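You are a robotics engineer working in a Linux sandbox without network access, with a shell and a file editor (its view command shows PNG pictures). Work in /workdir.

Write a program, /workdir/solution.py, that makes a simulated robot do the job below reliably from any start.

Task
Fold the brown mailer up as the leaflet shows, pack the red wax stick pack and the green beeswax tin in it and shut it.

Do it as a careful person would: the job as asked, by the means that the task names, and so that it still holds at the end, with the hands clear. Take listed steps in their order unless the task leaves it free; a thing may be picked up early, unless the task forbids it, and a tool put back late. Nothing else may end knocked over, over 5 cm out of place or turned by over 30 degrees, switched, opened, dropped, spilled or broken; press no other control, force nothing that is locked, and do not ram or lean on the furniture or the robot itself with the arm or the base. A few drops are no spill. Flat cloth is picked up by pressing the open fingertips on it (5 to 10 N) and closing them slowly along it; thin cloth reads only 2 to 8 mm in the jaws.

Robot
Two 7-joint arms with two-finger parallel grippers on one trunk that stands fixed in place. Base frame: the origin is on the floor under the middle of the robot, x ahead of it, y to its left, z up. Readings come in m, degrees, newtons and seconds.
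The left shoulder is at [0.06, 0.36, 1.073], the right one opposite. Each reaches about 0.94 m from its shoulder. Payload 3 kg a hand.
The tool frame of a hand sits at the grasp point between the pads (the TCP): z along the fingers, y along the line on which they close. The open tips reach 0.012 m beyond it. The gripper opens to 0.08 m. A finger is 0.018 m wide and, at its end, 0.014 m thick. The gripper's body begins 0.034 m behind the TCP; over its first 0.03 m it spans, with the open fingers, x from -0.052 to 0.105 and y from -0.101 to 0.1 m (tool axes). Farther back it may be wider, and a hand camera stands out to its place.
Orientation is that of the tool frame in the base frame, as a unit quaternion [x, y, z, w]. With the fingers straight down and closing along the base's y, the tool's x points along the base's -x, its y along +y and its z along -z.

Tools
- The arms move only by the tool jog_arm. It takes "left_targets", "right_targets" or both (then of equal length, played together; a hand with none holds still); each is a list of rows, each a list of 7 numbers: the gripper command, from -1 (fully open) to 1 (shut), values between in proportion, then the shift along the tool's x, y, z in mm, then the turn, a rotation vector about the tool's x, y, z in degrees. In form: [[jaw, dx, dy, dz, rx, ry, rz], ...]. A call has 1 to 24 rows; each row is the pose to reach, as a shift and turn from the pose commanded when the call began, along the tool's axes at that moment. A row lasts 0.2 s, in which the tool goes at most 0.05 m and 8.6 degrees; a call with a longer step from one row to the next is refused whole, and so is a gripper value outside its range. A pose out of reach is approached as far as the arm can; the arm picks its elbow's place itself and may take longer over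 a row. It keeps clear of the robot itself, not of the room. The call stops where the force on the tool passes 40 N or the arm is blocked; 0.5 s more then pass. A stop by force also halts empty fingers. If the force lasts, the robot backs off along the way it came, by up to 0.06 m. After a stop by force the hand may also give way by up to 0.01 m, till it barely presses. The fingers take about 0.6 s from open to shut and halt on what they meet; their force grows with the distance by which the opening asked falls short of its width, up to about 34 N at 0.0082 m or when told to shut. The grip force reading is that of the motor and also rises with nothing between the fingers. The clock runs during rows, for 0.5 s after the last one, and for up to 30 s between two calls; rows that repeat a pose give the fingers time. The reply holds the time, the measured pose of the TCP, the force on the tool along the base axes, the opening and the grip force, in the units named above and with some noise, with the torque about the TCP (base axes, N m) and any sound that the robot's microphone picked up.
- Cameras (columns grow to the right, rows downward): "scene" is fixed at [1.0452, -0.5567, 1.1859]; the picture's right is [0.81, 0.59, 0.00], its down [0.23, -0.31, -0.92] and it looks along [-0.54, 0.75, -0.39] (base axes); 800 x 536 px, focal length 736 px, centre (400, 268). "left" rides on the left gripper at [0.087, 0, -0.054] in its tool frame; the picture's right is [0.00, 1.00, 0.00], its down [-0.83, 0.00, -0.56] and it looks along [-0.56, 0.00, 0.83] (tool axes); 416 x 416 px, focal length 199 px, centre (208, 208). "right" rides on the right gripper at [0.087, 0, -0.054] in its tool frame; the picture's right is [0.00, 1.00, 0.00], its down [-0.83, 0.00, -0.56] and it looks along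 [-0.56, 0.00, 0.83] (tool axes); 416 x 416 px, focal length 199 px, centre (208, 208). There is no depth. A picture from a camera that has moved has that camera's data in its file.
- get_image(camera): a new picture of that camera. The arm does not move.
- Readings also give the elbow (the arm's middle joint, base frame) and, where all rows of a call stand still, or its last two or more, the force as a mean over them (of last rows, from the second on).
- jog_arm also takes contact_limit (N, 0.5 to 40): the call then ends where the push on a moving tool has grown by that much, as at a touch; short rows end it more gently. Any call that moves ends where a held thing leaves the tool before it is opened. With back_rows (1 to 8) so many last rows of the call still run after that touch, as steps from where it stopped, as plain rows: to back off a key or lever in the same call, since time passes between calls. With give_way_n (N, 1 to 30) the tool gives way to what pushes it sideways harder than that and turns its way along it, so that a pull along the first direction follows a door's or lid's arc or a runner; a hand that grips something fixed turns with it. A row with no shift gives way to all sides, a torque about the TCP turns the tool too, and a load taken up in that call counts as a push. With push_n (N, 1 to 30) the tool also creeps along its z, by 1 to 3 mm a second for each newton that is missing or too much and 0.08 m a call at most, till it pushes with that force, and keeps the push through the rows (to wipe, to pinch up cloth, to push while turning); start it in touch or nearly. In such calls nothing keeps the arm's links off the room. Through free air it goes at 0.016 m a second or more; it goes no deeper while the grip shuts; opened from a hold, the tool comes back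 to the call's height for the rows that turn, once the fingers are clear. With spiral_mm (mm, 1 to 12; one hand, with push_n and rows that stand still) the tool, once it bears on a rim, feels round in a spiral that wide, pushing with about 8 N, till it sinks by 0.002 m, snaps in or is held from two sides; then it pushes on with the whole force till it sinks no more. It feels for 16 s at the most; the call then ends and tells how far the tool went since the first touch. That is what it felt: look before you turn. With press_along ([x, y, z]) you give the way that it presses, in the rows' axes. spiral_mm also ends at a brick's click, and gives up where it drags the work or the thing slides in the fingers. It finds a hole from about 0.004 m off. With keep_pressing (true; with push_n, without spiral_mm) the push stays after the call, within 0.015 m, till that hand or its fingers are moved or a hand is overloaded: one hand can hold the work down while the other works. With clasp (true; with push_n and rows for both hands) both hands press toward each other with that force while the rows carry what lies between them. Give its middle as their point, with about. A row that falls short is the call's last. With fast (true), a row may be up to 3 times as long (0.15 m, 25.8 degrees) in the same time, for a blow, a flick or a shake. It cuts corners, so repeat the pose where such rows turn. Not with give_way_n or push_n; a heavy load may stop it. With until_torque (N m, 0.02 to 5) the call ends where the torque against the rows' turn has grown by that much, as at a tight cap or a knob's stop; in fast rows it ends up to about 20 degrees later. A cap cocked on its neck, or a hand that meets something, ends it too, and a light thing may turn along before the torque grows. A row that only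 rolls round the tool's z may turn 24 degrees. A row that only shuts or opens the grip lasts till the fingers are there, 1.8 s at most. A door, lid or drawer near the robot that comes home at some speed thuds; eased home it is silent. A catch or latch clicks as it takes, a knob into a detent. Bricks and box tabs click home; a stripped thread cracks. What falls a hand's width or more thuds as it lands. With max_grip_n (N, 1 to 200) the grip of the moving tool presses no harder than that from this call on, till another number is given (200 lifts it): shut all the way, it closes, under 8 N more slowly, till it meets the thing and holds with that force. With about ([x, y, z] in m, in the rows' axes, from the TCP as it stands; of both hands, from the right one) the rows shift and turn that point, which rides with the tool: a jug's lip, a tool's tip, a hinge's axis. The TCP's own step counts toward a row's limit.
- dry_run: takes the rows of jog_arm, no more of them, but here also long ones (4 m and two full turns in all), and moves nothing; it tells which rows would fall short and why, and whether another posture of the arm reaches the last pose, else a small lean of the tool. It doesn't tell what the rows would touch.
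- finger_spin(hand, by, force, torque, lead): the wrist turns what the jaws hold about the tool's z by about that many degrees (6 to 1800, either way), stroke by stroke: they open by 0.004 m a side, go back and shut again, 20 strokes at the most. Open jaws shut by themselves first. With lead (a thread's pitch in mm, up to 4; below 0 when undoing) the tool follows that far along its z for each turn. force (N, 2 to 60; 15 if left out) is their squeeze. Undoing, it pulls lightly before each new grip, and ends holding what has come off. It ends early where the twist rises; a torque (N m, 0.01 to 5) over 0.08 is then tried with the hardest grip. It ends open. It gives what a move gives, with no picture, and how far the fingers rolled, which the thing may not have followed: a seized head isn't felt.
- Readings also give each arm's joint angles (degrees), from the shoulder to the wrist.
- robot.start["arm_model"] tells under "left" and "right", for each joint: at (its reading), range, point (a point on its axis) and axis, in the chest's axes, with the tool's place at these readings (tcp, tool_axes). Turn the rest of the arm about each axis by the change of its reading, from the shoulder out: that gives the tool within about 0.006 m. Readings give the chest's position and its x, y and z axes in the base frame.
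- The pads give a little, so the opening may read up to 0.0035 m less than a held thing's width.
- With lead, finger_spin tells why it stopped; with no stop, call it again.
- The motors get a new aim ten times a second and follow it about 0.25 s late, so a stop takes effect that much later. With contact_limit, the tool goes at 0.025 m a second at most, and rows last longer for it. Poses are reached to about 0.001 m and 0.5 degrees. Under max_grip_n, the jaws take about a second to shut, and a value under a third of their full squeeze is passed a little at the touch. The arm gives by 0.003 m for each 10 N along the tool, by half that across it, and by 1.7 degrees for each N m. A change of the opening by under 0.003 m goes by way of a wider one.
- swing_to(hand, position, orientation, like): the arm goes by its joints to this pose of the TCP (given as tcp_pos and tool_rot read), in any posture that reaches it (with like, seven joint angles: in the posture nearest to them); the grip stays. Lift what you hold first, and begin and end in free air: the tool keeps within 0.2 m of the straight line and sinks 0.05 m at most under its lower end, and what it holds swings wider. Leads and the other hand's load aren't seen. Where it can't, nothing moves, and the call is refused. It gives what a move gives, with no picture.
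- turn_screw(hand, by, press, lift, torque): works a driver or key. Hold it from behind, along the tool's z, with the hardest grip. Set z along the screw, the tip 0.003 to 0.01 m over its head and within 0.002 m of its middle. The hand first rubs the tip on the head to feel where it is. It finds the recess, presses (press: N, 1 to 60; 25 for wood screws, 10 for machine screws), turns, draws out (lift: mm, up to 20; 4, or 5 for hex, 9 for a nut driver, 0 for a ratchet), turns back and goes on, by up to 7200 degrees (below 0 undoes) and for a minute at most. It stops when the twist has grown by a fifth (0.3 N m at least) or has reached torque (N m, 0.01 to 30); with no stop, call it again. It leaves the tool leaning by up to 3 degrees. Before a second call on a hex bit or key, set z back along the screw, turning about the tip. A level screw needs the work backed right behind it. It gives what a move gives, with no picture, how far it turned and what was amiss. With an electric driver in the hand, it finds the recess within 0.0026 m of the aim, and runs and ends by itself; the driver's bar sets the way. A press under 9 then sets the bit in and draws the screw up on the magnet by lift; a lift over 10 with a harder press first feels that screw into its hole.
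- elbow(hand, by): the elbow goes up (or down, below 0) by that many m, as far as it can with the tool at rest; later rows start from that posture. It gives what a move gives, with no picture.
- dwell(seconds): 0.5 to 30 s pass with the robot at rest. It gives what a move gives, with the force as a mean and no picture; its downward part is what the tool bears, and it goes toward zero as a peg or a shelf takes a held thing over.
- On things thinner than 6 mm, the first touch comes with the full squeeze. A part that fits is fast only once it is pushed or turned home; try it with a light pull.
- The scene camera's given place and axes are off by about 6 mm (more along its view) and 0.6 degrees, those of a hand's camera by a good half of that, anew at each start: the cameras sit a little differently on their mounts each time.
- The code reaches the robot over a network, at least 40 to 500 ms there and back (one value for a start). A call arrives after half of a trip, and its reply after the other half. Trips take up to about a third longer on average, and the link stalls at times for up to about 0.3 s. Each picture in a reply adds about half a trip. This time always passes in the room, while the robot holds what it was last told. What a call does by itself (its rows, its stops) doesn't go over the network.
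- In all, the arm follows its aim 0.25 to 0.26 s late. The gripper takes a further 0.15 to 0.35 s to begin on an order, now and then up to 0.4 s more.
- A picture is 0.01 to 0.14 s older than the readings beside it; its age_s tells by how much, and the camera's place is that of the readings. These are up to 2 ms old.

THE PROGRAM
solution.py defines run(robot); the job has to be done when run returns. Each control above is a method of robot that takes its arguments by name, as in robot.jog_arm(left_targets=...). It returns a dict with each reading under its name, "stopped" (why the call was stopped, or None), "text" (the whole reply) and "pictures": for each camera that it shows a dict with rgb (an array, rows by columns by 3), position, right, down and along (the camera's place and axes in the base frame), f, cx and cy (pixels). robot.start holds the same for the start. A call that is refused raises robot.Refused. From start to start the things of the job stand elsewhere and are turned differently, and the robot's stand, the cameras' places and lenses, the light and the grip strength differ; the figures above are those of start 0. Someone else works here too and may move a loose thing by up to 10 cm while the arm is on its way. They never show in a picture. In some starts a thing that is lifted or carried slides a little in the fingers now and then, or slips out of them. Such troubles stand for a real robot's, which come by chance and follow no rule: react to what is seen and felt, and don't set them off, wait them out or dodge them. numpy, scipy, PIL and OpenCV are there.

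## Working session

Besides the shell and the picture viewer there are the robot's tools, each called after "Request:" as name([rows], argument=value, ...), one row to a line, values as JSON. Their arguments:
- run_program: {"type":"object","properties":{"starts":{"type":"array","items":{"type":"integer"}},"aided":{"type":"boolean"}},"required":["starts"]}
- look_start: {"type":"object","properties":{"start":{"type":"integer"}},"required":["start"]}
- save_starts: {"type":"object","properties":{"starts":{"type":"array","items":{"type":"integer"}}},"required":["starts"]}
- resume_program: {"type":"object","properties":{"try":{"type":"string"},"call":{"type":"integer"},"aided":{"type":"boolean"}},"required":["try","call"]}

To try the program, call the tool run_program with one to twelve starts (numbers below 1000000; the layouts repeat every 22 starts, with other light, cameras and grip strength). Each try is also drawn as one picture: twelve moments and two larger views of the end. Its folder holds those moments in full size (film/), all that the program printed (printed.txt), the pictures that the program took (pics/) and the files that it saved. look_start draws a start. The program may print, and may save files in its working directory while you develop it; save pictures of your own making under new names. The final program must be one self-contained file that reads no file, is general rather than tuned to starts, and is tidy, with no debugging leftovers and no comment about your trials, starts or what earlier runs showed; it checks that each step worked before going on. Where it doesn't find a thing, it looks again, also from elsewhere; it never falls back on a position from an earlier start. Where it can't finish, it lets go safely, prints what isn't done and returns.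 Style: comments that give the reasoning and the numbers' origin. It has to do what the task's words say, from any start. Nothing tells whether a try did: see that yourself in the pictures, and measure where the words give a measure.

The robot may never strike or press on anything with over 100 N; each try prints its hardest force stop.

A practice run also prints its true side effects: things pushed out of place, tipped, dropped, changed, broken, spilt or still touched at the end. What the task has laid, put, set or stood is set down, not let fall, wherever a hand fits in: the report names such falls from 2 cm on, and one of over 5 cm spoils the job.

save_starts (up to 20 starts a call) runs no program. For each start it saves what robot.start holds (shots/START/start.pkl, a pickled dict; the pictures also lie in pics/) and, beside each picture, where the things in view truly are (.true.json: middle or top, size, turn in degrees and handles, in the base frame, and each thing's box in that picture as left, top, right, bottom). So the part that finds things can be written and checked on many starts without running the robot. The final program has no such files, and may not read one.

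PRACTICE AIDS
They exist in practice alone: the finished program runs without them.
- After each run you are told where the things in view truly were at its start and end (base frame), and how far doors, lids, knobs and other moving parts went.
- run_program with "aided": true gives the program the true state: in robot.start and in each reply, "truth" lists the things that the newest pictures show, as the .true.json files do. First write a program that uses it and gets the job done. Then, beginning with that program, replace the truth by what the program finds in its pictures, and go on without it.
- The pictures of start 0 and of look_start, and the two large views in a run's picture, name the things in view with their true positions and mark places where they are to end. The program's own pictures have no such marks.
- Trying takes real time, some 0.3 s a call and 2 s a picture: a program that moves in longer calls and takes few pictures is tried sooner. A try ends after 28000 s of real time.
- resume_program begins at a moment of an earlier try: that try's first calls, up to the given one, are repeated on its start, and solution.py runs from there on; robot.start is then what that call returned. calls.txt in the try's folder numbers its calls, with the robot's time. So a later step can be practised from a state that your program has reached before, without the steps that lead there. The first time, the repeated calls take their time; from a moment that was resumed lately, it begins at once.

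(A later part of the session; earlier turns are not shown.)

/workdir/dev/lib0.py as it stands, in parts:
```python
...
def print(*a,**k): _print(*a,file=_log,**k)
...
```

```bash
cd /workdir; cat src/h_job.py
```

```text
from g_track import *  #DEV


# ---------------------------------------------------------------------------------------------
# The job
# ---------------------------------------------------------------------------------------------

class Moved(Amiss):
    """The thing is no longer where the step was planned for."""


def glance(g):
    views = [g.view(name) for name in g.cameras]
    g.record('glance')  #DEV
    return views


def look_round(g, thing, expect={}):
    """Look for a thing from above, with the hands turned this way and that."""
    views = []
    for azimuth in (65, 135, 100):
        if go(g, stations(g, azimuth)):
            views += glance(g)
            if track(g, thing, views, expect, within=450):
                return
    raise Stop(f'{thing.name} is nowhere to be seen')


def observe(g, thing, expect={}):
    """Find a thing again, and see whether the goods on the table are still in their places."""
    views = glance(g)
    if not track(g, thing, views, expect):
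        look_round(g, thing, expect)
    for good in g.goods:
        if good not in (thing, g.held) and good['z'] == 0:
            track(g, good, views, sure=True)


def perform(g, thing, step, ways, avoid=(), near=(), arrived=None):
    """Do a step on a thing in the first of its ways that is ample, else in the best; gives that way.

    The step gets the thing's pose, which is corrected by a last look once the hands are there."""
    M = thing.pose
    blocks = [b for t in avoid for b in t.blocks()]

    def look_again():
        views = glance(g)
        # If it fails to show twice running, and was found in between, it is only hidden by the hands.
        missed_before, thing.missed = thing.missed, not track(g, thing, views)
        if thing.missed and not missed_before or (gap(M, thing.pose) > A([15, 6])).any():
            raise Moved(f'{thing.name} is not where it was')
        for good in avoid:
            place = good.pose
            if good is not g.box and track(g, good, views, sure=True) and gap(place, good.pose)[0] > 15:
                raise Moved(f'{good.name} is not where it was')
        M[:] = thing.pose
        if arrived:
            arrived(views)

    def options():
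        poor = []
        for way in ways:
            if len(poor) == 16:
                break
            ghost = Ghost(g, step, M, *way)
            swept = ghost.swept()
            if block_gap(g.fixed, swept) > 0 and block_gap(blocks, swept) > g.berth * (thing is g.box):
                found = plans(g, ghost, [*blocks, *near])
                option = found[0][0], [joints for margin, joints in found if margin > min(found[0][0] - 5, 8)], way
                if option[0] >= AMPLE:
                    yield option
                elif option[0] > -3:
                    poor.append(option)
        yield from sorted(poor, key=lambda o: -o[0])

    for margin, g.postures, way in options():
        g.begin(step, M, margin, way)  #DEV
        g.arrived = look_again
        try:
            step(g, M, *way)
            return way
        except Blocked:
            continue
        finally:
            g.arrived = None
    raise Blocked(f'{thing.name} is out of reach')


def go(g, ways):
    """Take the hands to the first set of poses that is within reach and clear."""
    for poses in ways:
        ghost = Ghost(g, lambda ghost: ghost.enter(poses))
        g.postures = [joints for margin, joints in plans(g, ghost) if margin > 8]
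        if g.postures and block_gap(g.fixed, ghost.swept()) > 25:
            try:
                g.enter(poses)
                return True
            except Blocked:
                continue
    return False


def retreat(g):
    """Let go of the card and draw both hands back and up out of whatever they touch."""
    for h in HANDS:
        g.cmd[h] = g.cmd[h] if max(gap(g.cmd[h], g.pose(h))) < 20 else g.pose(h)
    low = [h for h in HANDS if g.pose(h)[2, 3] < TABLE + 235]
    for h in sorted(low, key=lambda h: np.linalg.norm(g.force(h))):
        try:
            F = g.force(h)
            g.nudge(h, F / 2.5 + F / max(np.linalg.norm(F), 2) * 4, step=3)
            if g.held is None and g.open[h] < 35 and g.width(h) > 2:
                g.move({h: g.cmd[h]}, opening=70, hold=3, max_grip_n=200)
            g.nudge(h, -25 * g.cmd[h][:3, 2], step=6)
            g.nudge(h, (0, 0, max(20, TABLE + 150 - g.cmd[h][2, 3])), step=20)
        except Amiss:
            continue


def stations(g, azimuth):
    """Pairs of poses from which both hand cameras see the table, turned outward by about azimuth."""
    centre = apply(g.box.pose, (0, 60, 0)) * (1, .5, 1)
    for back, turn in itertools.product((0, 60, 120, 180), (0, -15, 15)):
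        way = {h: A([-cd(azimuth + turn), s * sd(azimuth + turn), 0]) for h, s in zip(HANDS, (1, -1))}
        yield {h: T(centre + (-back, 190 * np.sign(d[1]), 250) + (70 * d[0], 0, 0), axes(DOWN, d)) for h, d in way.items()}


def survey(g):
    """Find everything. Seen from hands that are turned differently, the flat blank also calibrates the cameras."""
    views = [g.view(name, picture) for name, picture in g.robot.start['pictures'].items()]
    locate_all(g, views)
    for azimuth in (65, 135):
        if go(g, stations(g, azimuth)):
            views += glance(g)
    locate_all(g, views)
    for thing in (g.box, *g.goods):
        if not track(g, thing, views):
            look_round(g, thing)


def moves_to(g, here, place, shape):
    """The step that moves a mailer of this shape, and its ways. They bulge as far as it takes to swing the card past the leaflet."""
    outline = outline_balls(shape)
    bow = max((-d * g.table[:3, 1] for d in (0, 15, 30, 45, 60)),
              key=lambda bow: min(12, *(block_gap(g.fixed, carried(course(here, place, bow, t), outline)) for t in np.linspace(.1, .9, 9))))
    if shape.get('front', 0) < 40:
        turns = sorted(itertools.product((270, 180, 0, 90), repeat=2), key=lambda t: (t[0] != 270) + (t[1] != 270))
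        best = 1 if wrap(yaw_of(place) - yaw_of(here)) < 0 else -1  # these corners turn it by the flaps' long edges
        return slide_blank, [(place, bow, h, t, sense) for t in turns for sense in (best, -best) for h in HANDS]
    if shape.get(('outer', -1), 0) < 80:
        return drag_by_front, [(place, bow, h, m, shape['front']) for h in HANDS[::-1] for m in (1, -1)]
    return drag_by_side, [(place, bow, h, m) for h, m in ANY_SIDE if shape.get(('outer', m), 0) >= 80]


def differs(a, b):
    return (gap(a, b) > A([14, 4])).any()


def low_ones(balls):
    """The spheres that would touch a good on the table."""
    return balls[balls[:, 2] - balls[:, 3] < TABLE + 26]


def ground_crossed(g, here, place, shape, start=0):
    """Spheres round all that passes low over the table while the mailer is moved."""
    outline = outline_balls(shape, 3)
    if not differs(here, place):
        return low_ones(carried(here, outline))
    step, (way, *_) = moves_to(g, here, place, shape)
    balls = [carried(course(here, *way[:2], t), outline) for t in np.linspace(start, 1, 12)]
    return low_ones(np.vstack([*balls, Ghost(g, step, here, *way).swept()]))


def ground_needed(g, stage, here, shape):
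    """The same for bringing the mailer to a stage and folding it there. The goods are packed before the last."""
    zones = [carried(stage.place, fold.zone(g, fold.way)[0]) for fold in stage.folds if stage is not g.stages[-1]]
    return low_ones(np.vstack([ground_crossed(g, here, stage.place, shape), *zones]))


def turns_for(good):
    """The turns about a good at which a hand can grip it."""
    return (0, 180) if good.colour == 'red' else range(0, 360, 45)


def reaches(h, p, lean=0):
    """Whether a hand gets to a place on the table: 775 from its shoulder if it points down, less a margin."""
    return np.linalg.norm(p[..., :2] - (60, 360 if h == 'left' else -360), axis=-1) < 755 + 240 * sd(lean)


def grips(good, *places, leans=(0, LEAN)):
    """The hands, turns and leans with which a good may be gripped at all of these places."""
    for lean, h in itertools.product(leans, HANDS if places[-1][1, 3] > 0 else HANDS[::-1]):
        for turn in turns_for(good):
            outward_by = [(M[:3, :3] @ (cd(turn), sd(turn), 0))[:2] @ unit(M[:2, 3] - (60, 360 if h == 'left' else -360)) for M in places]
            if all(reaches(h, M[:3, 3], lean * k) for M, k in zip(places, outward_by)) and (not lean or min(outward_by) > 0):
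                yield h, turn, lean


def rim_of(good):
    points = np.vstack([rim(good.outline, 25)[0], good.outline])
    return np.c_[points, np.zeros(len(points))]


def gaps_to(balls, more=None):
    """A function that tells how far points on the table are from the spheres, seen from above, or from more."""
    plan = np.ones((600, 600), np.uint8)  # 3 mm cells, from x = -300 and y = -900 on
    for x, y, _, r in balls:
        cv2.circle(plan, (round(y / 3) + 300, round(x / 3) + 100), round(r / 3), 0, -1)
    field = 3 * np.minimum(cv2.distanceTransform(plan, cv2.DIST_L2, 5), 600)
    return lambda p: np.minimum(map_coordinates(field, (p[..., 0] / 3 + 100, p[..., 1] / 3 + 300), order=1, mode='nearest'),
                                more(p) if more else np.inf)


def box_blocks(g, B):
    """Blocks round the mailer as it is folded now, if it stood at B."""
    return [(B @ inv(g.box.pose) @ F, half) for F, half in g.box.blocks()]


def can_fetch(g, good, M, blocks, leans=(0,)):
    """Whether a hand gets at a good that lies at M among these blocks."""
    ghosts = (Ghost(g, grip, M, good, h, turn, offset_on(good, lean), lean) for h, turn, lean in grips(good, M, leans=leans))
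    return any(block_gap(g.fixed + blocks, ghost.swept()) > 3 and plans(g, ghost, blocks)[0][0] > 8 for ghost in ghosts)


def open_box(B):
    return upright_lid(B) + [(B @ T((0, 0, 32)), A([90, 53, 32]))]


def ways_aside(g, good, mate, needed, later, choosy):
    """Ways to carry a good to places off the ground needed now, those that stay free longest first."""
    yaws = good['yaw'] + np.arange(-90, 90, 15) if good.colour == 'red' else good['yaw'] + A([0, 45, -45])
    spots = apply(g.table, grid(*(np.arange(-h, h, 8) for h in TABLE_HALF)).reshape(-1, 3))
    spots = spots[np.any([reaches(h, spots, 0 if choosy else 20) & reaches(h, good.pose[:3, 3], LEAN) for h in HANDS], 0)]
    rims = spots[:, None, None] + A([rim_of(good) @ rot_z(yaw).T for yaw in yaws])
    edge = (TABLE_HALF - np.abs(apply(inv(g.table), rims)[..., :2])).min((2, 3))
    beside = gaps_to(np.c_[apply(mate.pose, rim_of(mate)), np.full(len(rim_of(mate)), 15)])
    now, then, apart = (gaps(rims).min(2) for gaps in (needed, later, beside))
    behind = A([block_gap(g.fixed, A([*p, 45])) for p in up(np.eye(4), 40)[:3, 3] + spots])[:, None]
    merit = np.minimum(now, 20) + 4 * np.minimum(then, 14) + np.minimum(apart, 25) + 1.5 * np.minimum(edge, 30) \
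        + np.minimum(behind, 40) / 2 - np.linalg.norm(spots - good.pose[:3, 3], axis=1)[:, None] / 15 - np.abs(yaws - good['yaw']) / 20
    merit[(now < g.berth + 6) | (apart < 3) | (edge < 12) | (behind < 5)] = -np.inf
    for _ in range(25 if merit.size else 0):
        i, j = np.unravel_index(merit.argmax(), merit.shape)
        if merit[i, j] == -np.inf:
            break
        g.aside = f'   aside {good.colour} now {now[i, j]:.0f} then {then[i, j]:.0f} apart {apart[i, j]:.0f} edge {edge[i, j]:.0f}'  #DEV
        merit[np.ix_(np.linalg.norm(spots - spots[i], axis=1) < 30, np.abs(yaws - yaws[j]) < 25)] = -np.inf
        there = on_table(*spots[i, :2], yaws[j])
        if choosy and not can_fetch(g, good, there, open_box(g.stages[-1].place)):
            continue
        path = np.c_[np.linspace(good.pose[:3, 3], spots[i], 20), np.full(20, np.linalg.norm(good.outline, axis=1).max())]
        height = 12 if block_gap(mate.blocks(), path) > 3 else 26
        if g.box['front'] > 10 and block_gap(g.box.blocks()[1:], path + (0, 0, 60, 0)) < 5:
            height = 75
        for way in grips(good, good.pose, there):
            yield there, good, *way, height


def move_box(g, place):
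    perform(g, g.box, *moves_to(g, g.box.pose, place, g.box.shape), [t for t in g.goods if t['z'] == 0])
    g.box.put_at(place)
    observe(g, g.box)


def on_ground(g, gaps, good):
    return good['z'] == 0 and gaps(apply(good.pose, rim_of(good))).min() < g.berth + 2.5


def shift_box(g, places):
    """Move the mailer to the first of these places that it gets to as the goods lie; False if there is none."""
    here = g.box.pose
    for B in places:
        ground = gaps_to(ground_crossed(g, here, B, g.box.shape, .2))
        if not any(on_ground(g, ground, t) for t in g.goods):
            with contextlib.suppress(Blocked):
                move_box(g, B)
                return True
    return False


def places_off(g, good):
    """Places for the mailer that leave room to grip a good which now lies too near it."""
    here, outline = g.box.pose, outline_balls(g.box.shape)
    for far, way, turn in itertools.product((40, 80, 120, 160), range(0, 360, 30), (0, 20, -20)):
        B = T((far * cd(way), far * sd(way), 0)) @ here @ T(R=rot_z(turn))
        if inside_table(g, apply(B, grid((-88, 88), (-51, 51)))) > 15 and block_gap(g.fixed, carried(B, outline)) > 15 \
                and can_fetch(g, good, good.pose, box_blocks(g, B), (0, LEAN)):
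            yield B


def carry_off(g, good, needed, choosy):
    """Set a good down off the ground that is needed now; if choosy, where it can be fetched for packing."""
    mate, = (t for t in g.goods if t is not good)
    later = [ground_needed(g, b, a.place, b.shape) for a, b in zip(g.stages, g.stages[1:])]
    later = gaps_to(np.vstack([np.empty((0, 4)), *later]), needed)
    try:
        perform(g, good, set_aside, ways_aside(g, good, mate, needed, later, choosy), (mate, g.box))
    except Blocked:
        return False
    g.note(g.aside)  #DEV
    observe(g, good)
    return True


def put_aside(g, good, needed):
    mate, = (t for t in g.goods if t is not good)
    if not can_fetch(g, good, good.pose, g.box.blocks(), (0, LEAN)):
        places = places_off(g, good)
    else:
        if not can_fetch(g, good, good.pose, g.box.blocks() + mate.blocks(), (0, LEAN)):
            good, mate = mate, good
            needed = gaps_to(np.c_[mate.pose[None, :3, 3], 90], needed)
        if carry_off(g, good, needed, True) or len(g.stages) > 1 and carry_off(g, good, needed, False):
            return
        # There is no free ground in reach: some comes free behind the mailer if that goes a part of its way.
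        places = [lerp(g.box.pose, g.stages[0].place, share) for share in (.8, .65, .5, .35, .2)]
        places = [B for B in places if differs(g.box.pose, B)]
    if not shift_box(g, places):
        raise Blocked(f'{good.name} is out of reach')


def set_down(g):
    """Lower the good that is held till it meets something, and let go."""
    h = g.grasp[0]
    with contextlib.suppress(Amiss):
        g.nudge(h, (0, 0, TABLE + GRIP_HEIGHT - g.cmd[h][2, 3]), step=5, contact_limit=6)
    release(g, h, g.held.width + 10)


def recover(g, trouble, keep=False):
    """Get the hands clear after a trouble. A good that is still held is set down, unless it is to be kept."""
    print('Trouble:', trouble)
    g.note('TROUBLE', trouble)  #DEV
    if g.held:
        g.dwell(1)  # empty fingers close
        if g.width(g.grasp[0]) < g.held.width - 8:
            out_of_hand(g)
        elif not keep:
            set_down(g)
    if not isinstance(trouble, (Moved, Blocked)):
        retreat(g)
    elif isinstance(trouble, Blocked):
        go(g, [REST])


def prepare(g):
    """Bring the mailer to the place of the stage that is due, with the goods out of the way."""
    plan_places(g)
    stage = g.stages[0]
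    for attempt in range(10):
        needed = gaps_to(ground_needed(g, stage, g.box.pose, g.box.shape))
        in_way = [t for t in g.goods if on_ground(g, needed, t)]
        if stage is g.stages[-1] and not in_way:
            in_way = [t for t in g.goods if t['z'] == 0 and not can_fetch(g, t, t.pose, open_box(stage.place))]
        # A hand has to lean to reach a far good, which it can't once the lid stands in between.
        far = [t for t in g.goods if not any(reaches(h, t.pose[:3, 3]) for h in HANDS)]
        try:
            if in_way:
                put_aside(g, in_way[attempt % len(in_way)], needed)
            elif differs(g.box.pose, stage.place) and g.box['tilt'] < 10:
                move_box(g, stage.place)
            elif not any(carry_off(g, good, needed, True) for good in far):
                return
        except Amiss as trouble:
            recover(g, trouble)
            for thing in (g.box, *in_way, *far):
                observe(g, thing)
    raise Stop('there is no room to work on the mailer')


def is_made(g, fold):
    return all(g.box[k] >= a for k, a in fold.least.items()) and g.box['tilt'] + g.box['back'] >= .6 * fold.leaves.get('tilt', -90)


def make_fold(g, fold):
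    clicks = g.clicks
    for attempt in range(6):
        ways = sorted(fold.ways, key=lambda way: way != fold.way)
        try:
            perform(g, g.box, fold.step, ways, [t for t in g.goods if t['z'] == 0], fold.near(g.box.pose))
        except Amiss as trouble:
            recover(g, trouble)
            if isinstance(trouble, (Moved, Blocked)):
                observe(g, g.box)
                g.stages[0].place = None
                prepare(g)
                continue
        expect = fold.leaves
        if fold.step is roll_side:
            # Pictures can hardly tell a latched wall from one that stands half open, but the tab clicks.
            m = fold.way[1]
            if g.clicks > clicks:
                g.box.latch(m)
                g.box.put_at(g.box.pose @ T((-15 * m, 0, 0)))  # the pinch has drawn the wall to the hand's middle
            expect = {} if g.clicks > clicks else {('outer', m): 88, ('top', m): 48, ('inner', m): 104}
        before = dict(g.box.state)
        observe(g, g.box, expect)
        if not is_made(g, fold) and fold.step is not roll_side:
            g.box.state.update({k: before.get(k, 0) for k in expect})
            look_round(g, g.box, expect)
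        g.st('after', fold.name)  #DEV
        if is_made(g, fold):
            return
        g.not_done(fold)  #DEV
    raise Stop(f'{fold.name} would not fold')


def is_packed(g, good):
    x, y, _ = apply(inv(g.box.pose), good.pose[:3, 3])
    return abs(x) < 60 and abs(y) < 28


def pack(g, good):
    mate, = (t for t in g.goods if t is not good)
    for _ in range(7):
        try:
            if g.held is None:
                good.state['z'] = CARD * is_packed(g, good)
                observe(g, good)
                good.state['z'] = CARD * is_packed(g, good)
                if is_packed(g, good):
                    return
                hands = sorted(HANDS, key=lambda h: (h == 'left') != (good['y'] > -60))
                hands = [h for h in hands if margin_of(g, upright_lid(g.box.pose), lay_in, g.box.pose, good, h, -1, [0]) > 5]
                perform(g, good, pick_up, [(good, h, t) for h in hands for t in turns_for(good)], (mate, g.box))
            shift = [0]
            perform(g, g.box, lay_in, [(good, g.grasp[0], -1, shift)], near=upright_lid(g.box.pose),
                    arrived=lambda views: shift.insert(0, slid(g, views)))
        except Amiss as trouble:
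            recover(g, trouble, keep=True)
            observe(g, g.box)
            if g.held is None:
                observe(g, good)
                if not is_packed(g, good):
                    prepare(g)
    raise Stop(f'{good.name} could not be packed')


def do_job(g):
    survey(g)
    while g.stages:
        stage = g.stages[0]
        prepare(g)
        while stage is g.stages[-1] and g.to_pack:
            pack(g, g.to_pack[0])
            g.to_pack.pop(0)
        while stage.folds:
            if g.ends_before(stage.folds[0]): return  #DEV
            make_fold(g, stage.folds[0])
            stage.strike_off()
        g.stages.pop(0)


def run(robot):
    g = Rig(robot)
    g.stages, g.to_pack = make_stages(), list(g.goods)
    try:
        do_job(g)
        go(g, [REST])
    except Exception as trouble:  # whatever it is, the hands have to end empty and clear
        g.failed(trouble)  #DEV
        todo = [f'folding {fold.name}' for stage in g.stages for fold in stage.folds] + [f'packing {good.name}' for good in g.to_pack]
        if todo:
            print(f'Stopped: {trouble}. Not done:', ', '.join(dict.fromkeys(todo)))
        with contextlib.suppress(Amiss, robot.Refused):
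            if g.held:
                set_down(g)
            retreat(g)
```

```bash
cd /workdir; cat dev/w9.py; ls runs/083_start0/pics | head -50
```

```text
"""python3 w9.py colour size run:idx ...  - picture with contour matches, and the colour map"""
from ds import *
ims=[]; col=sys.argv[1]; size=int(sys.argv[2])
for n,i in [a.split(':') for a in sys.argv[3:]]:
    r=Run(n.replace('.','_start')); i=int(i); r.views(0)
    for k,e in r.recs[i]['errors'].items(): r.cameras[k].error=e
    t={x.colour:x for x in r.truth(i)}[col]
    if os.environ.get('MINE') or not t.state.get('x'): t.state=[x for x in r.recs[i]['tracks'] if x[0]==col][-1][4]
    for v in r.views(i):
        im=np.ascontiguousarray(r.picture(i,v.camera.name)['rgb'][...,::-1]); m=np.repeat(np.clip(40+150*v.maps[col],0,255).astype(np.uint8)[...,None],3,2).copy()
        _,_,uv,nn=contour(v,list(t.slabs().values()),8); e=colour_step(v,col,uv,nn,4) if len(uv) else []
        for p,x in zip(uv,e): cv2.circle(m,tuple(np.round(p*8).astype(int)),8,(0,255,0) if abs(x)<2 else (255,200,0) if abs(x)<9 else (0,0,255),-1,shift=3)
        ims+=[label(crop(im,v,t,size,70),f'{n}:{i} {v.camera.grey}'),crop(m,v,t,size,70)]
mosaic(ims,6)
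415_right.json
415_right.png
416_scene.json
416_scene.png
417_left.json
417_left.png
418_right.json
418_right.png
419_scene.json
419_scene.png
420_left.json
420_left.png
421_right.json
421_right.png
426_scene.json
426_scene.png
427_left.json
427_left.png
428_right.json
428_right.png
434_scene.json
434_scene.png
435_left.json
435_left.png
436_right.json
436_right.png
440_scene.json
440_scene.png
441_left.json
441_left.png
442_right.json
442_right.png
483_scene.json
483_scene.png
484_left.json
484_left.png
485_right.json
485_right.png
489_scene.json
489_scene.png
490_left.json
490_left.png
491_right.json
491_right.png
501_right.json
501_right.png
502_scene.json
502_scene.png
503_left.json
503_left.png
```

```bash
cd /workdir; ls runs/083_start0/pics/*.png | xargs -n1 basename | tr '\n' ' ' | cut -c1-1200; python3 - <<'E'
import cv2,numpy as np
d='runs/083_start0/pics/'
import glob,os
fs=sorted(glob.glob(d+'*.png'))
names=['415_right','418_right','421_right']
print([os.path.basename(f) for f in fs[:40]])
E
```

```text
415_right.png 416_scene.png 417_left.png 418_right.png 419_scene.png 420_left.png 421_right.png 426_scene.png 427_left.png 428_right.png 434_scene.png 435_left.png 436_right.png 440_scene.png 441_left.png 442_right.png 483_scene.png 484_left.png 485_right.png 489_scene.png 490_left.png 491_right.png 501_right.png 502_scene.png 503_left.png 505_right.png 506_scene.png 507_left.png 509_right.png 510_scene.png 511_left.png 515_right.png 516_scene.png 517_left.png 524_scene.png 525_left.png 526_right.png 530_scene.png 531_left.png 532_right.png 542_right.png 543_scene.png 544_left.png 546_right.png 547_scene.png 548_left.png 550_right.png 551_scene.png 552_left.png 556_right.png 557_scene.png 558_left.png 565_scene.png 566_left.png 567_right.png 571_scene.png 572_left.png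 573_right.png 583_right.png 584_scene.png 585_left.png 587_right.png 588_scene.png 589_left.png 596_scene.png 597_left.png 598_right.png 601_scene.png 602_left.png 603_right.png 613_right.png 614_scene.png 615_left.png 617_right.png 618_scene.png 619_left.png 626_scene.png 627_left.png 628_right.png 631_scene.png 632_left.png 633_right.png 642_right.png 643_scene.png 644_left.png 646_right.png 647_scene.png 648_left.p
['415_right.png', '416_scene.png', '417_left.png', '418_right.png', '419_scene.png', '420_left.png', '421_right.png', '426_scene.png', '427_left.png', '428_right.png', '434_scene.png', '435_left.png', '436_right.png', '440_scene.png', '441_left.png', '442_right.png', '483_scene.png', '484_left.png', '485_right.png', '489_scene.png', '490_left.png', '491_right.png', '501_right.png', '502_scene.png', '503_left.png', '505_right.png', '506_scene.png', '507_left.png', '509_right.png', '510_scene.png', '511_left.png', '515_right.png', '516_scene.png', '517_left.png', '524_scene.png', '525_left.png', '526_right.png', '530_scene.png', '531_left.png', '532_right.png']
```

```bash
cd /workdir; python3 - <<'E'
import cv2,numpy as np
d='runs/083_start0/pics/'
rows=[]
for c,ns in (('right',(501,505,509,515)),('left',(503,507,511,517)),('scene',(502,506,510,516))):
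    r=[]
    for n in ns:
        im=cv2.imread(d+f'{n}_{c}.png')
        if c=='scene': im=im[100:500,200:600]
        r.append(cv2.resize(im,(450,450),interpolation=cv2.INTER_CUBIC))
    rows.append(np.hstack(r))
cv2.imwrite('pics/v.png',np.vstack(rows))
E
```

```text
(no output)
```

View /workdir/pics/v.png

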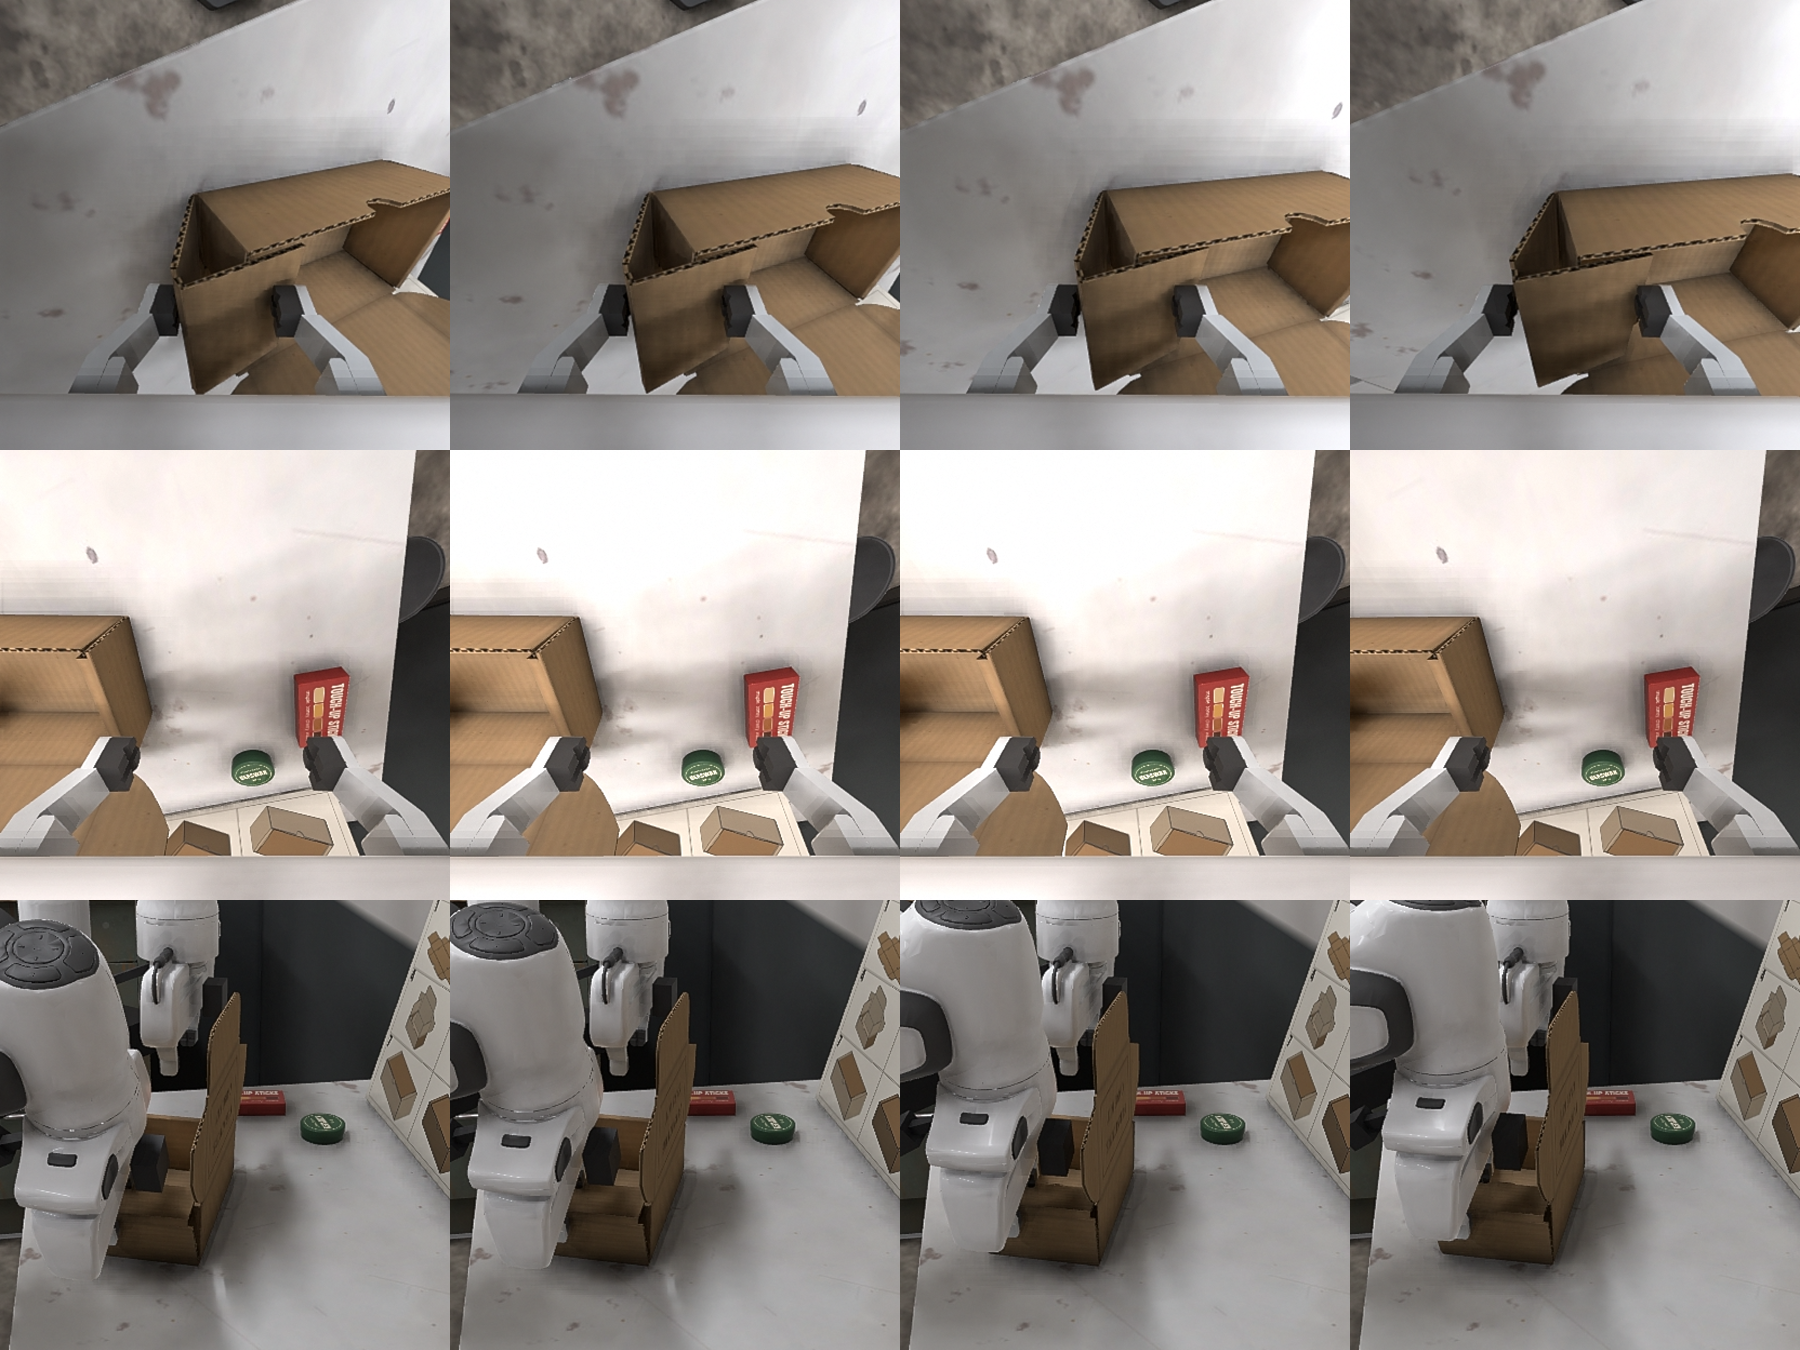

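```bash
cd /workdir; cat src/f_places.py; cat dev/F
```

```text
from e_steps import *  #DEV


# ---------------------------------------------------------------------------------------------
# Where on the table each stage is done
# ---------------------------------------------------------------------------------------------

AMPLE = 16  # a margin, as tracks() counts it, beyond which no better way is sought
EITHER_HAND = [(h,) for h in HANDS]
OWN_SIDE = [('left', -1), ('right', 1)]
ANY_SIDE = OWN_SIDE + [(h, -m) for h, m in OWN_SIDE]


def upright_lid(B):
    return [(B @ T((0, 55, 81)), A([128, 6, 81])), (B @ T((0, 57, 190)), A([72, 8, 26]))]


class Fold:
    """A step with the ways in which it can be done, the angles it should leave, and the least that will do."""

    def __init__(self, name, step, ways, leaves, least):
        self.name, self.step, self.ways, self.leaves, self.least = name, step, ways, leaves, least
        self.zones = {}  # for each way what the hands sweep and where they press down, in the mailer's frame
        self.way = None  # the best one at the place chosen

    def near(self, B):
        """The blocks that the arms' links have to keep off, with the mailer at B."""
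        return upright_lid(B) if self.step in (crease_front, fold_ear, roll_side, fold_wing) else []

    def zone(self, g, way):
        if way not in self.zones:
            ghost = Ghost(g, self.step, np.eye(4), *way)
            self.zones[way] = ghost.swept(), A(ghost.pressed)
        return self.zones[way]


class Stage:
    """Folds that are made at one place.

    easy: the pose (x, y, yaw) at which the arms reach them best, as they do at its mirror image.
    scale: how far from it the reach gets poor."""

    def __init__(self, easy, scale, folds, shape={}):
        self.easy, self.scale, self.folds = A(easy), A(scale), folds
        self.shape, self.place = shape, None  # the mailer's angles when the stage begins, and its pose

    def leaves(self):
        return self.shape | {k: a for fold in self.folds for k, a in fold.leaves.items()}

    def strike_off(self):
        self.shape = self.shape | self.folds.pop(0).leaves

    def split(self, n):
        """Keep the first n folds, and give a new stage with the others."""
        self.folds, others = self.folds[:n], self.folds[n:]
        return Stage(self.easy, self.scale, others, self.leaves())

    def strain(self, x, y, yaw):
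        return min(np.linalg.norm((A(p) - self.easy) / self.scale) for p in ((x, y, yaw), (x, -y, -180 - yaw)))


def make_stages():
    """The leaflet's order: front and back wall, ears, side walls, and after the goods wings and lid."""
    stages = [
        Stage((530, -20, -48), (110, 140, 28), [
            Fold('the front wall', start_front, EITHER_HAND, {'front': 70}, {'front': 60})]),
        Stage((490, -20, -50), (90, 130, 14), [
            Fold('the back wall', start_back, EITHER_HAND, {'tilt': 37, 'back': 0}, {}),
            Fold('the back wall', raise_back, [(h, m, cam) for cam in (1, -1) for h, m in ANY_SIDE], {'tilt': 0, 'back': 68}, {'back': 48}),
            Fold('the back wall', crease_back, ANY_SIDE, {'back': 88, ('ear', -1, 1): -17, ('ear', 1, 1): -17}, {'back': 76})]),
        Stage((590, -30, -84), (80, 140, 20), [
            Fold('the front wall', crease_front, OWN_SIDE[::-1], {'front': 88, ('ear', -1, -1): -14, ('ear', 1, -1): -14}, {'front': 78}),
            *(Fold(f'the {h} {wall} ear', fold_ear, [(h, m, end)], {('ear', m, end): 90, wall: 82}, {('ear', m, end): 65})
              for h, m in OWN_SIDE[::-1] for end, wall in ((1, 'back'), (-1, 'front'))),
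            Fold('the front and back wall', square_walls, OWN_SIDE, {'front': 87, 'back': 87}, {'front': 78, 'back': 80}),
            *(Fold(f'the {h} side wall', roll_side, [(h, m, h == 'right')], {(part, m): 90 for part in ('outer', 'top', 'inner')},
                   {('outer', m): 80, ('top', m): 70}) for h, m in OWN_SIDE)]),
        Stage((560, -30, -86), (90, 140, 20), [
            *(Fold(f'the {h} wing', fold_wing, [(h, m)], {('wing', m): 100}, {('wing', m): 80}) for h, m in OWN_SIDE[::-1]),
            Fold('the lid', shut_lid, OWN_SIDE[::-1], {'lid': 90, 'tuck': 90}, {'lid': 84, 'tuck': 75})])]
    for before, stage in zip(stages, stages[1:]):
        stage.shape = before.leaves()
    return stages


def inside_table(g, points):
    """How far inside the table's edge the outermost point lies."""
    return (TABLE_HALF - np.abs(apply(inv(g.table), points)[..., :2])).min()


def outline_balls(shape, radius=0):
    """Small spheres along the edges of the mailer with these angles, in its own frame."""
    box = Mailer('')
    box.state.update(shape)
    points = np.vstack([apply(inv(box.pose) @ F, np.c_[p, np.zeros(len(p))])
                        for F, outline, _ in box.slabs().values() for p in [np.vstack([rim(outline, 25)[0], outline])]])
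    return np.c_[points, np.full(len(points), radius)]


def clear_ways(g, fold, B):
    """The ways that keep 8 mm off the leaflet and the furniture and press 25 mm inside the table's edge."""
    return [way for way in fold.ways for swept, pressed in [fold.zone(g, way)]
            if inside_table(g, apply(B, pressed)) > 25 and block_gap(g.fixed, carried(B, swept)) > 8]


def rate(g, stage, B, beat=-100):
    """The least margin of a stage's folds at B, each made in its best way, and those ways."""
    least, chosen = 99, []
    for fold in stage.folds:
        best = -99, fold.ways[0]
        for way in clear_ways(g, fold, B):
            best = max(best, (margin_of(g, fold.near(B), fold.step, B, *way), way), key=lambda b: b[0])
            if best[0] >= AMPLE:
                break
        least = min(least, best[0])
        chosen.append(best[1])
        g.rated.append(round(best[0]))  #DEV
        if least <= beat:
            break
    return least, chosen


def find_place(g, stage, here):
    """Choose the stage's place: here if that will do, else the most easily reached one that is clear."""
    outline, base = outline_balls(stage.shape), grid((-88, 88), (-51, 51))
    g.rated = []  #DEV
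    (best, ways), place, tried = rate(g, stage, here), here, []
    g.note('   here', np.round([*here[:2, 3], yaw_of(here)]), g.rated)  #DEV
    spots = itertools.product(range(380, 760, 15), range(-240, 241, 15), range(-170, -9, 5))
    for spot in sorted(spots, key=lambda p: stage.strain(*p) + abs(p[2] - yaw_of(here)) / 90):
        if best >= 13 or len(tried) == (6 if best > 8 else 14) or stage.strain(*spot) > 3:
            break
        B = on_table(*spot)
        if any(np.linalg.norm((A(spot) - p) / (45, 45, 9)) < 1 for p in tried) or inside_table(g, apply(B, base)) < 15:
            continue
        if block_gap(g.fixed, carried(B, outline)) < 15 or not all(clear_ways(g, fold, B) for fold in stage.folds):
            continue
        tried.append(spot)
        g.rated = []  #DEV
        margin, its_ways = rate(g, stage, B, best)
        g.note('   spot', spot, round(stage.strain(*spot), 1), g.rated)  #DEV
        if margin > best:
            best, place, ways = margin, B, its_ways
    stage.place = place
    for fold, way in zip(stage.folds, ways):
        fold.way = way
    return best


def plan_places(g):
    """Give each stage a place. One that no single place suits is split where the mailer lies flat on its base."""
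    here, i = g.box.pose, 0
    while i < len(g.stages):
        stage = g.stages[i]
        n = (len(stage.folds) + 1) // 2
        may_split = stage is not g.stages[-1] and n < len(stage.folds) and not stage.folds[n - 1].leaves.get('tilt')
        if stage.place is None and find_place(g, stage, here) < 6 and may_split:
            g.stages.insert(i + 1, stage.split(n))
            stage.place = None
        else:
            here, i = stage.place, i + 1


def fence(leaflet, table):
    """Blocks round the leaflet's board and stand, and round what may stand beside and behind the table."""
    return [(leaflet @ T(R=rot_x(LEAFLET_SLOPE)) @ T((0, 154, -3)), A([212, 156, 4])),
            (leaflet @ T((0, 62, 0)), A([212, 62, 8])),
            (leaflet @ T((0, 90, 100)), A([212, 35, 100])),
            (table @ T((TABLE_HALF[0] + 235, 240, 0)), A([200, 300, 115])),
            (table @ T((0, TABLE_HALF[1] + 90, 0)), A([900, 100, 900]))]
#!/bin/bash
cd /workdir/dev; export OMP_NUM_THREADS=1 OPENBLAS_NUM_THREADS=1
echo $@ | tr ' ' '\n' | timeout 570 xargs -P2 -I{} sh -c 'python3 fake.py q {} 2>&1 | grep -v "^Trouble" | uniq | tail -4' | sed -E 's/ piup2. lain2.//g; s/ [a-z]+(2[0-9]|[3-5][0-9])\b//g; s/ 1 1//; s/short 0//' | cut -c1-300
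```

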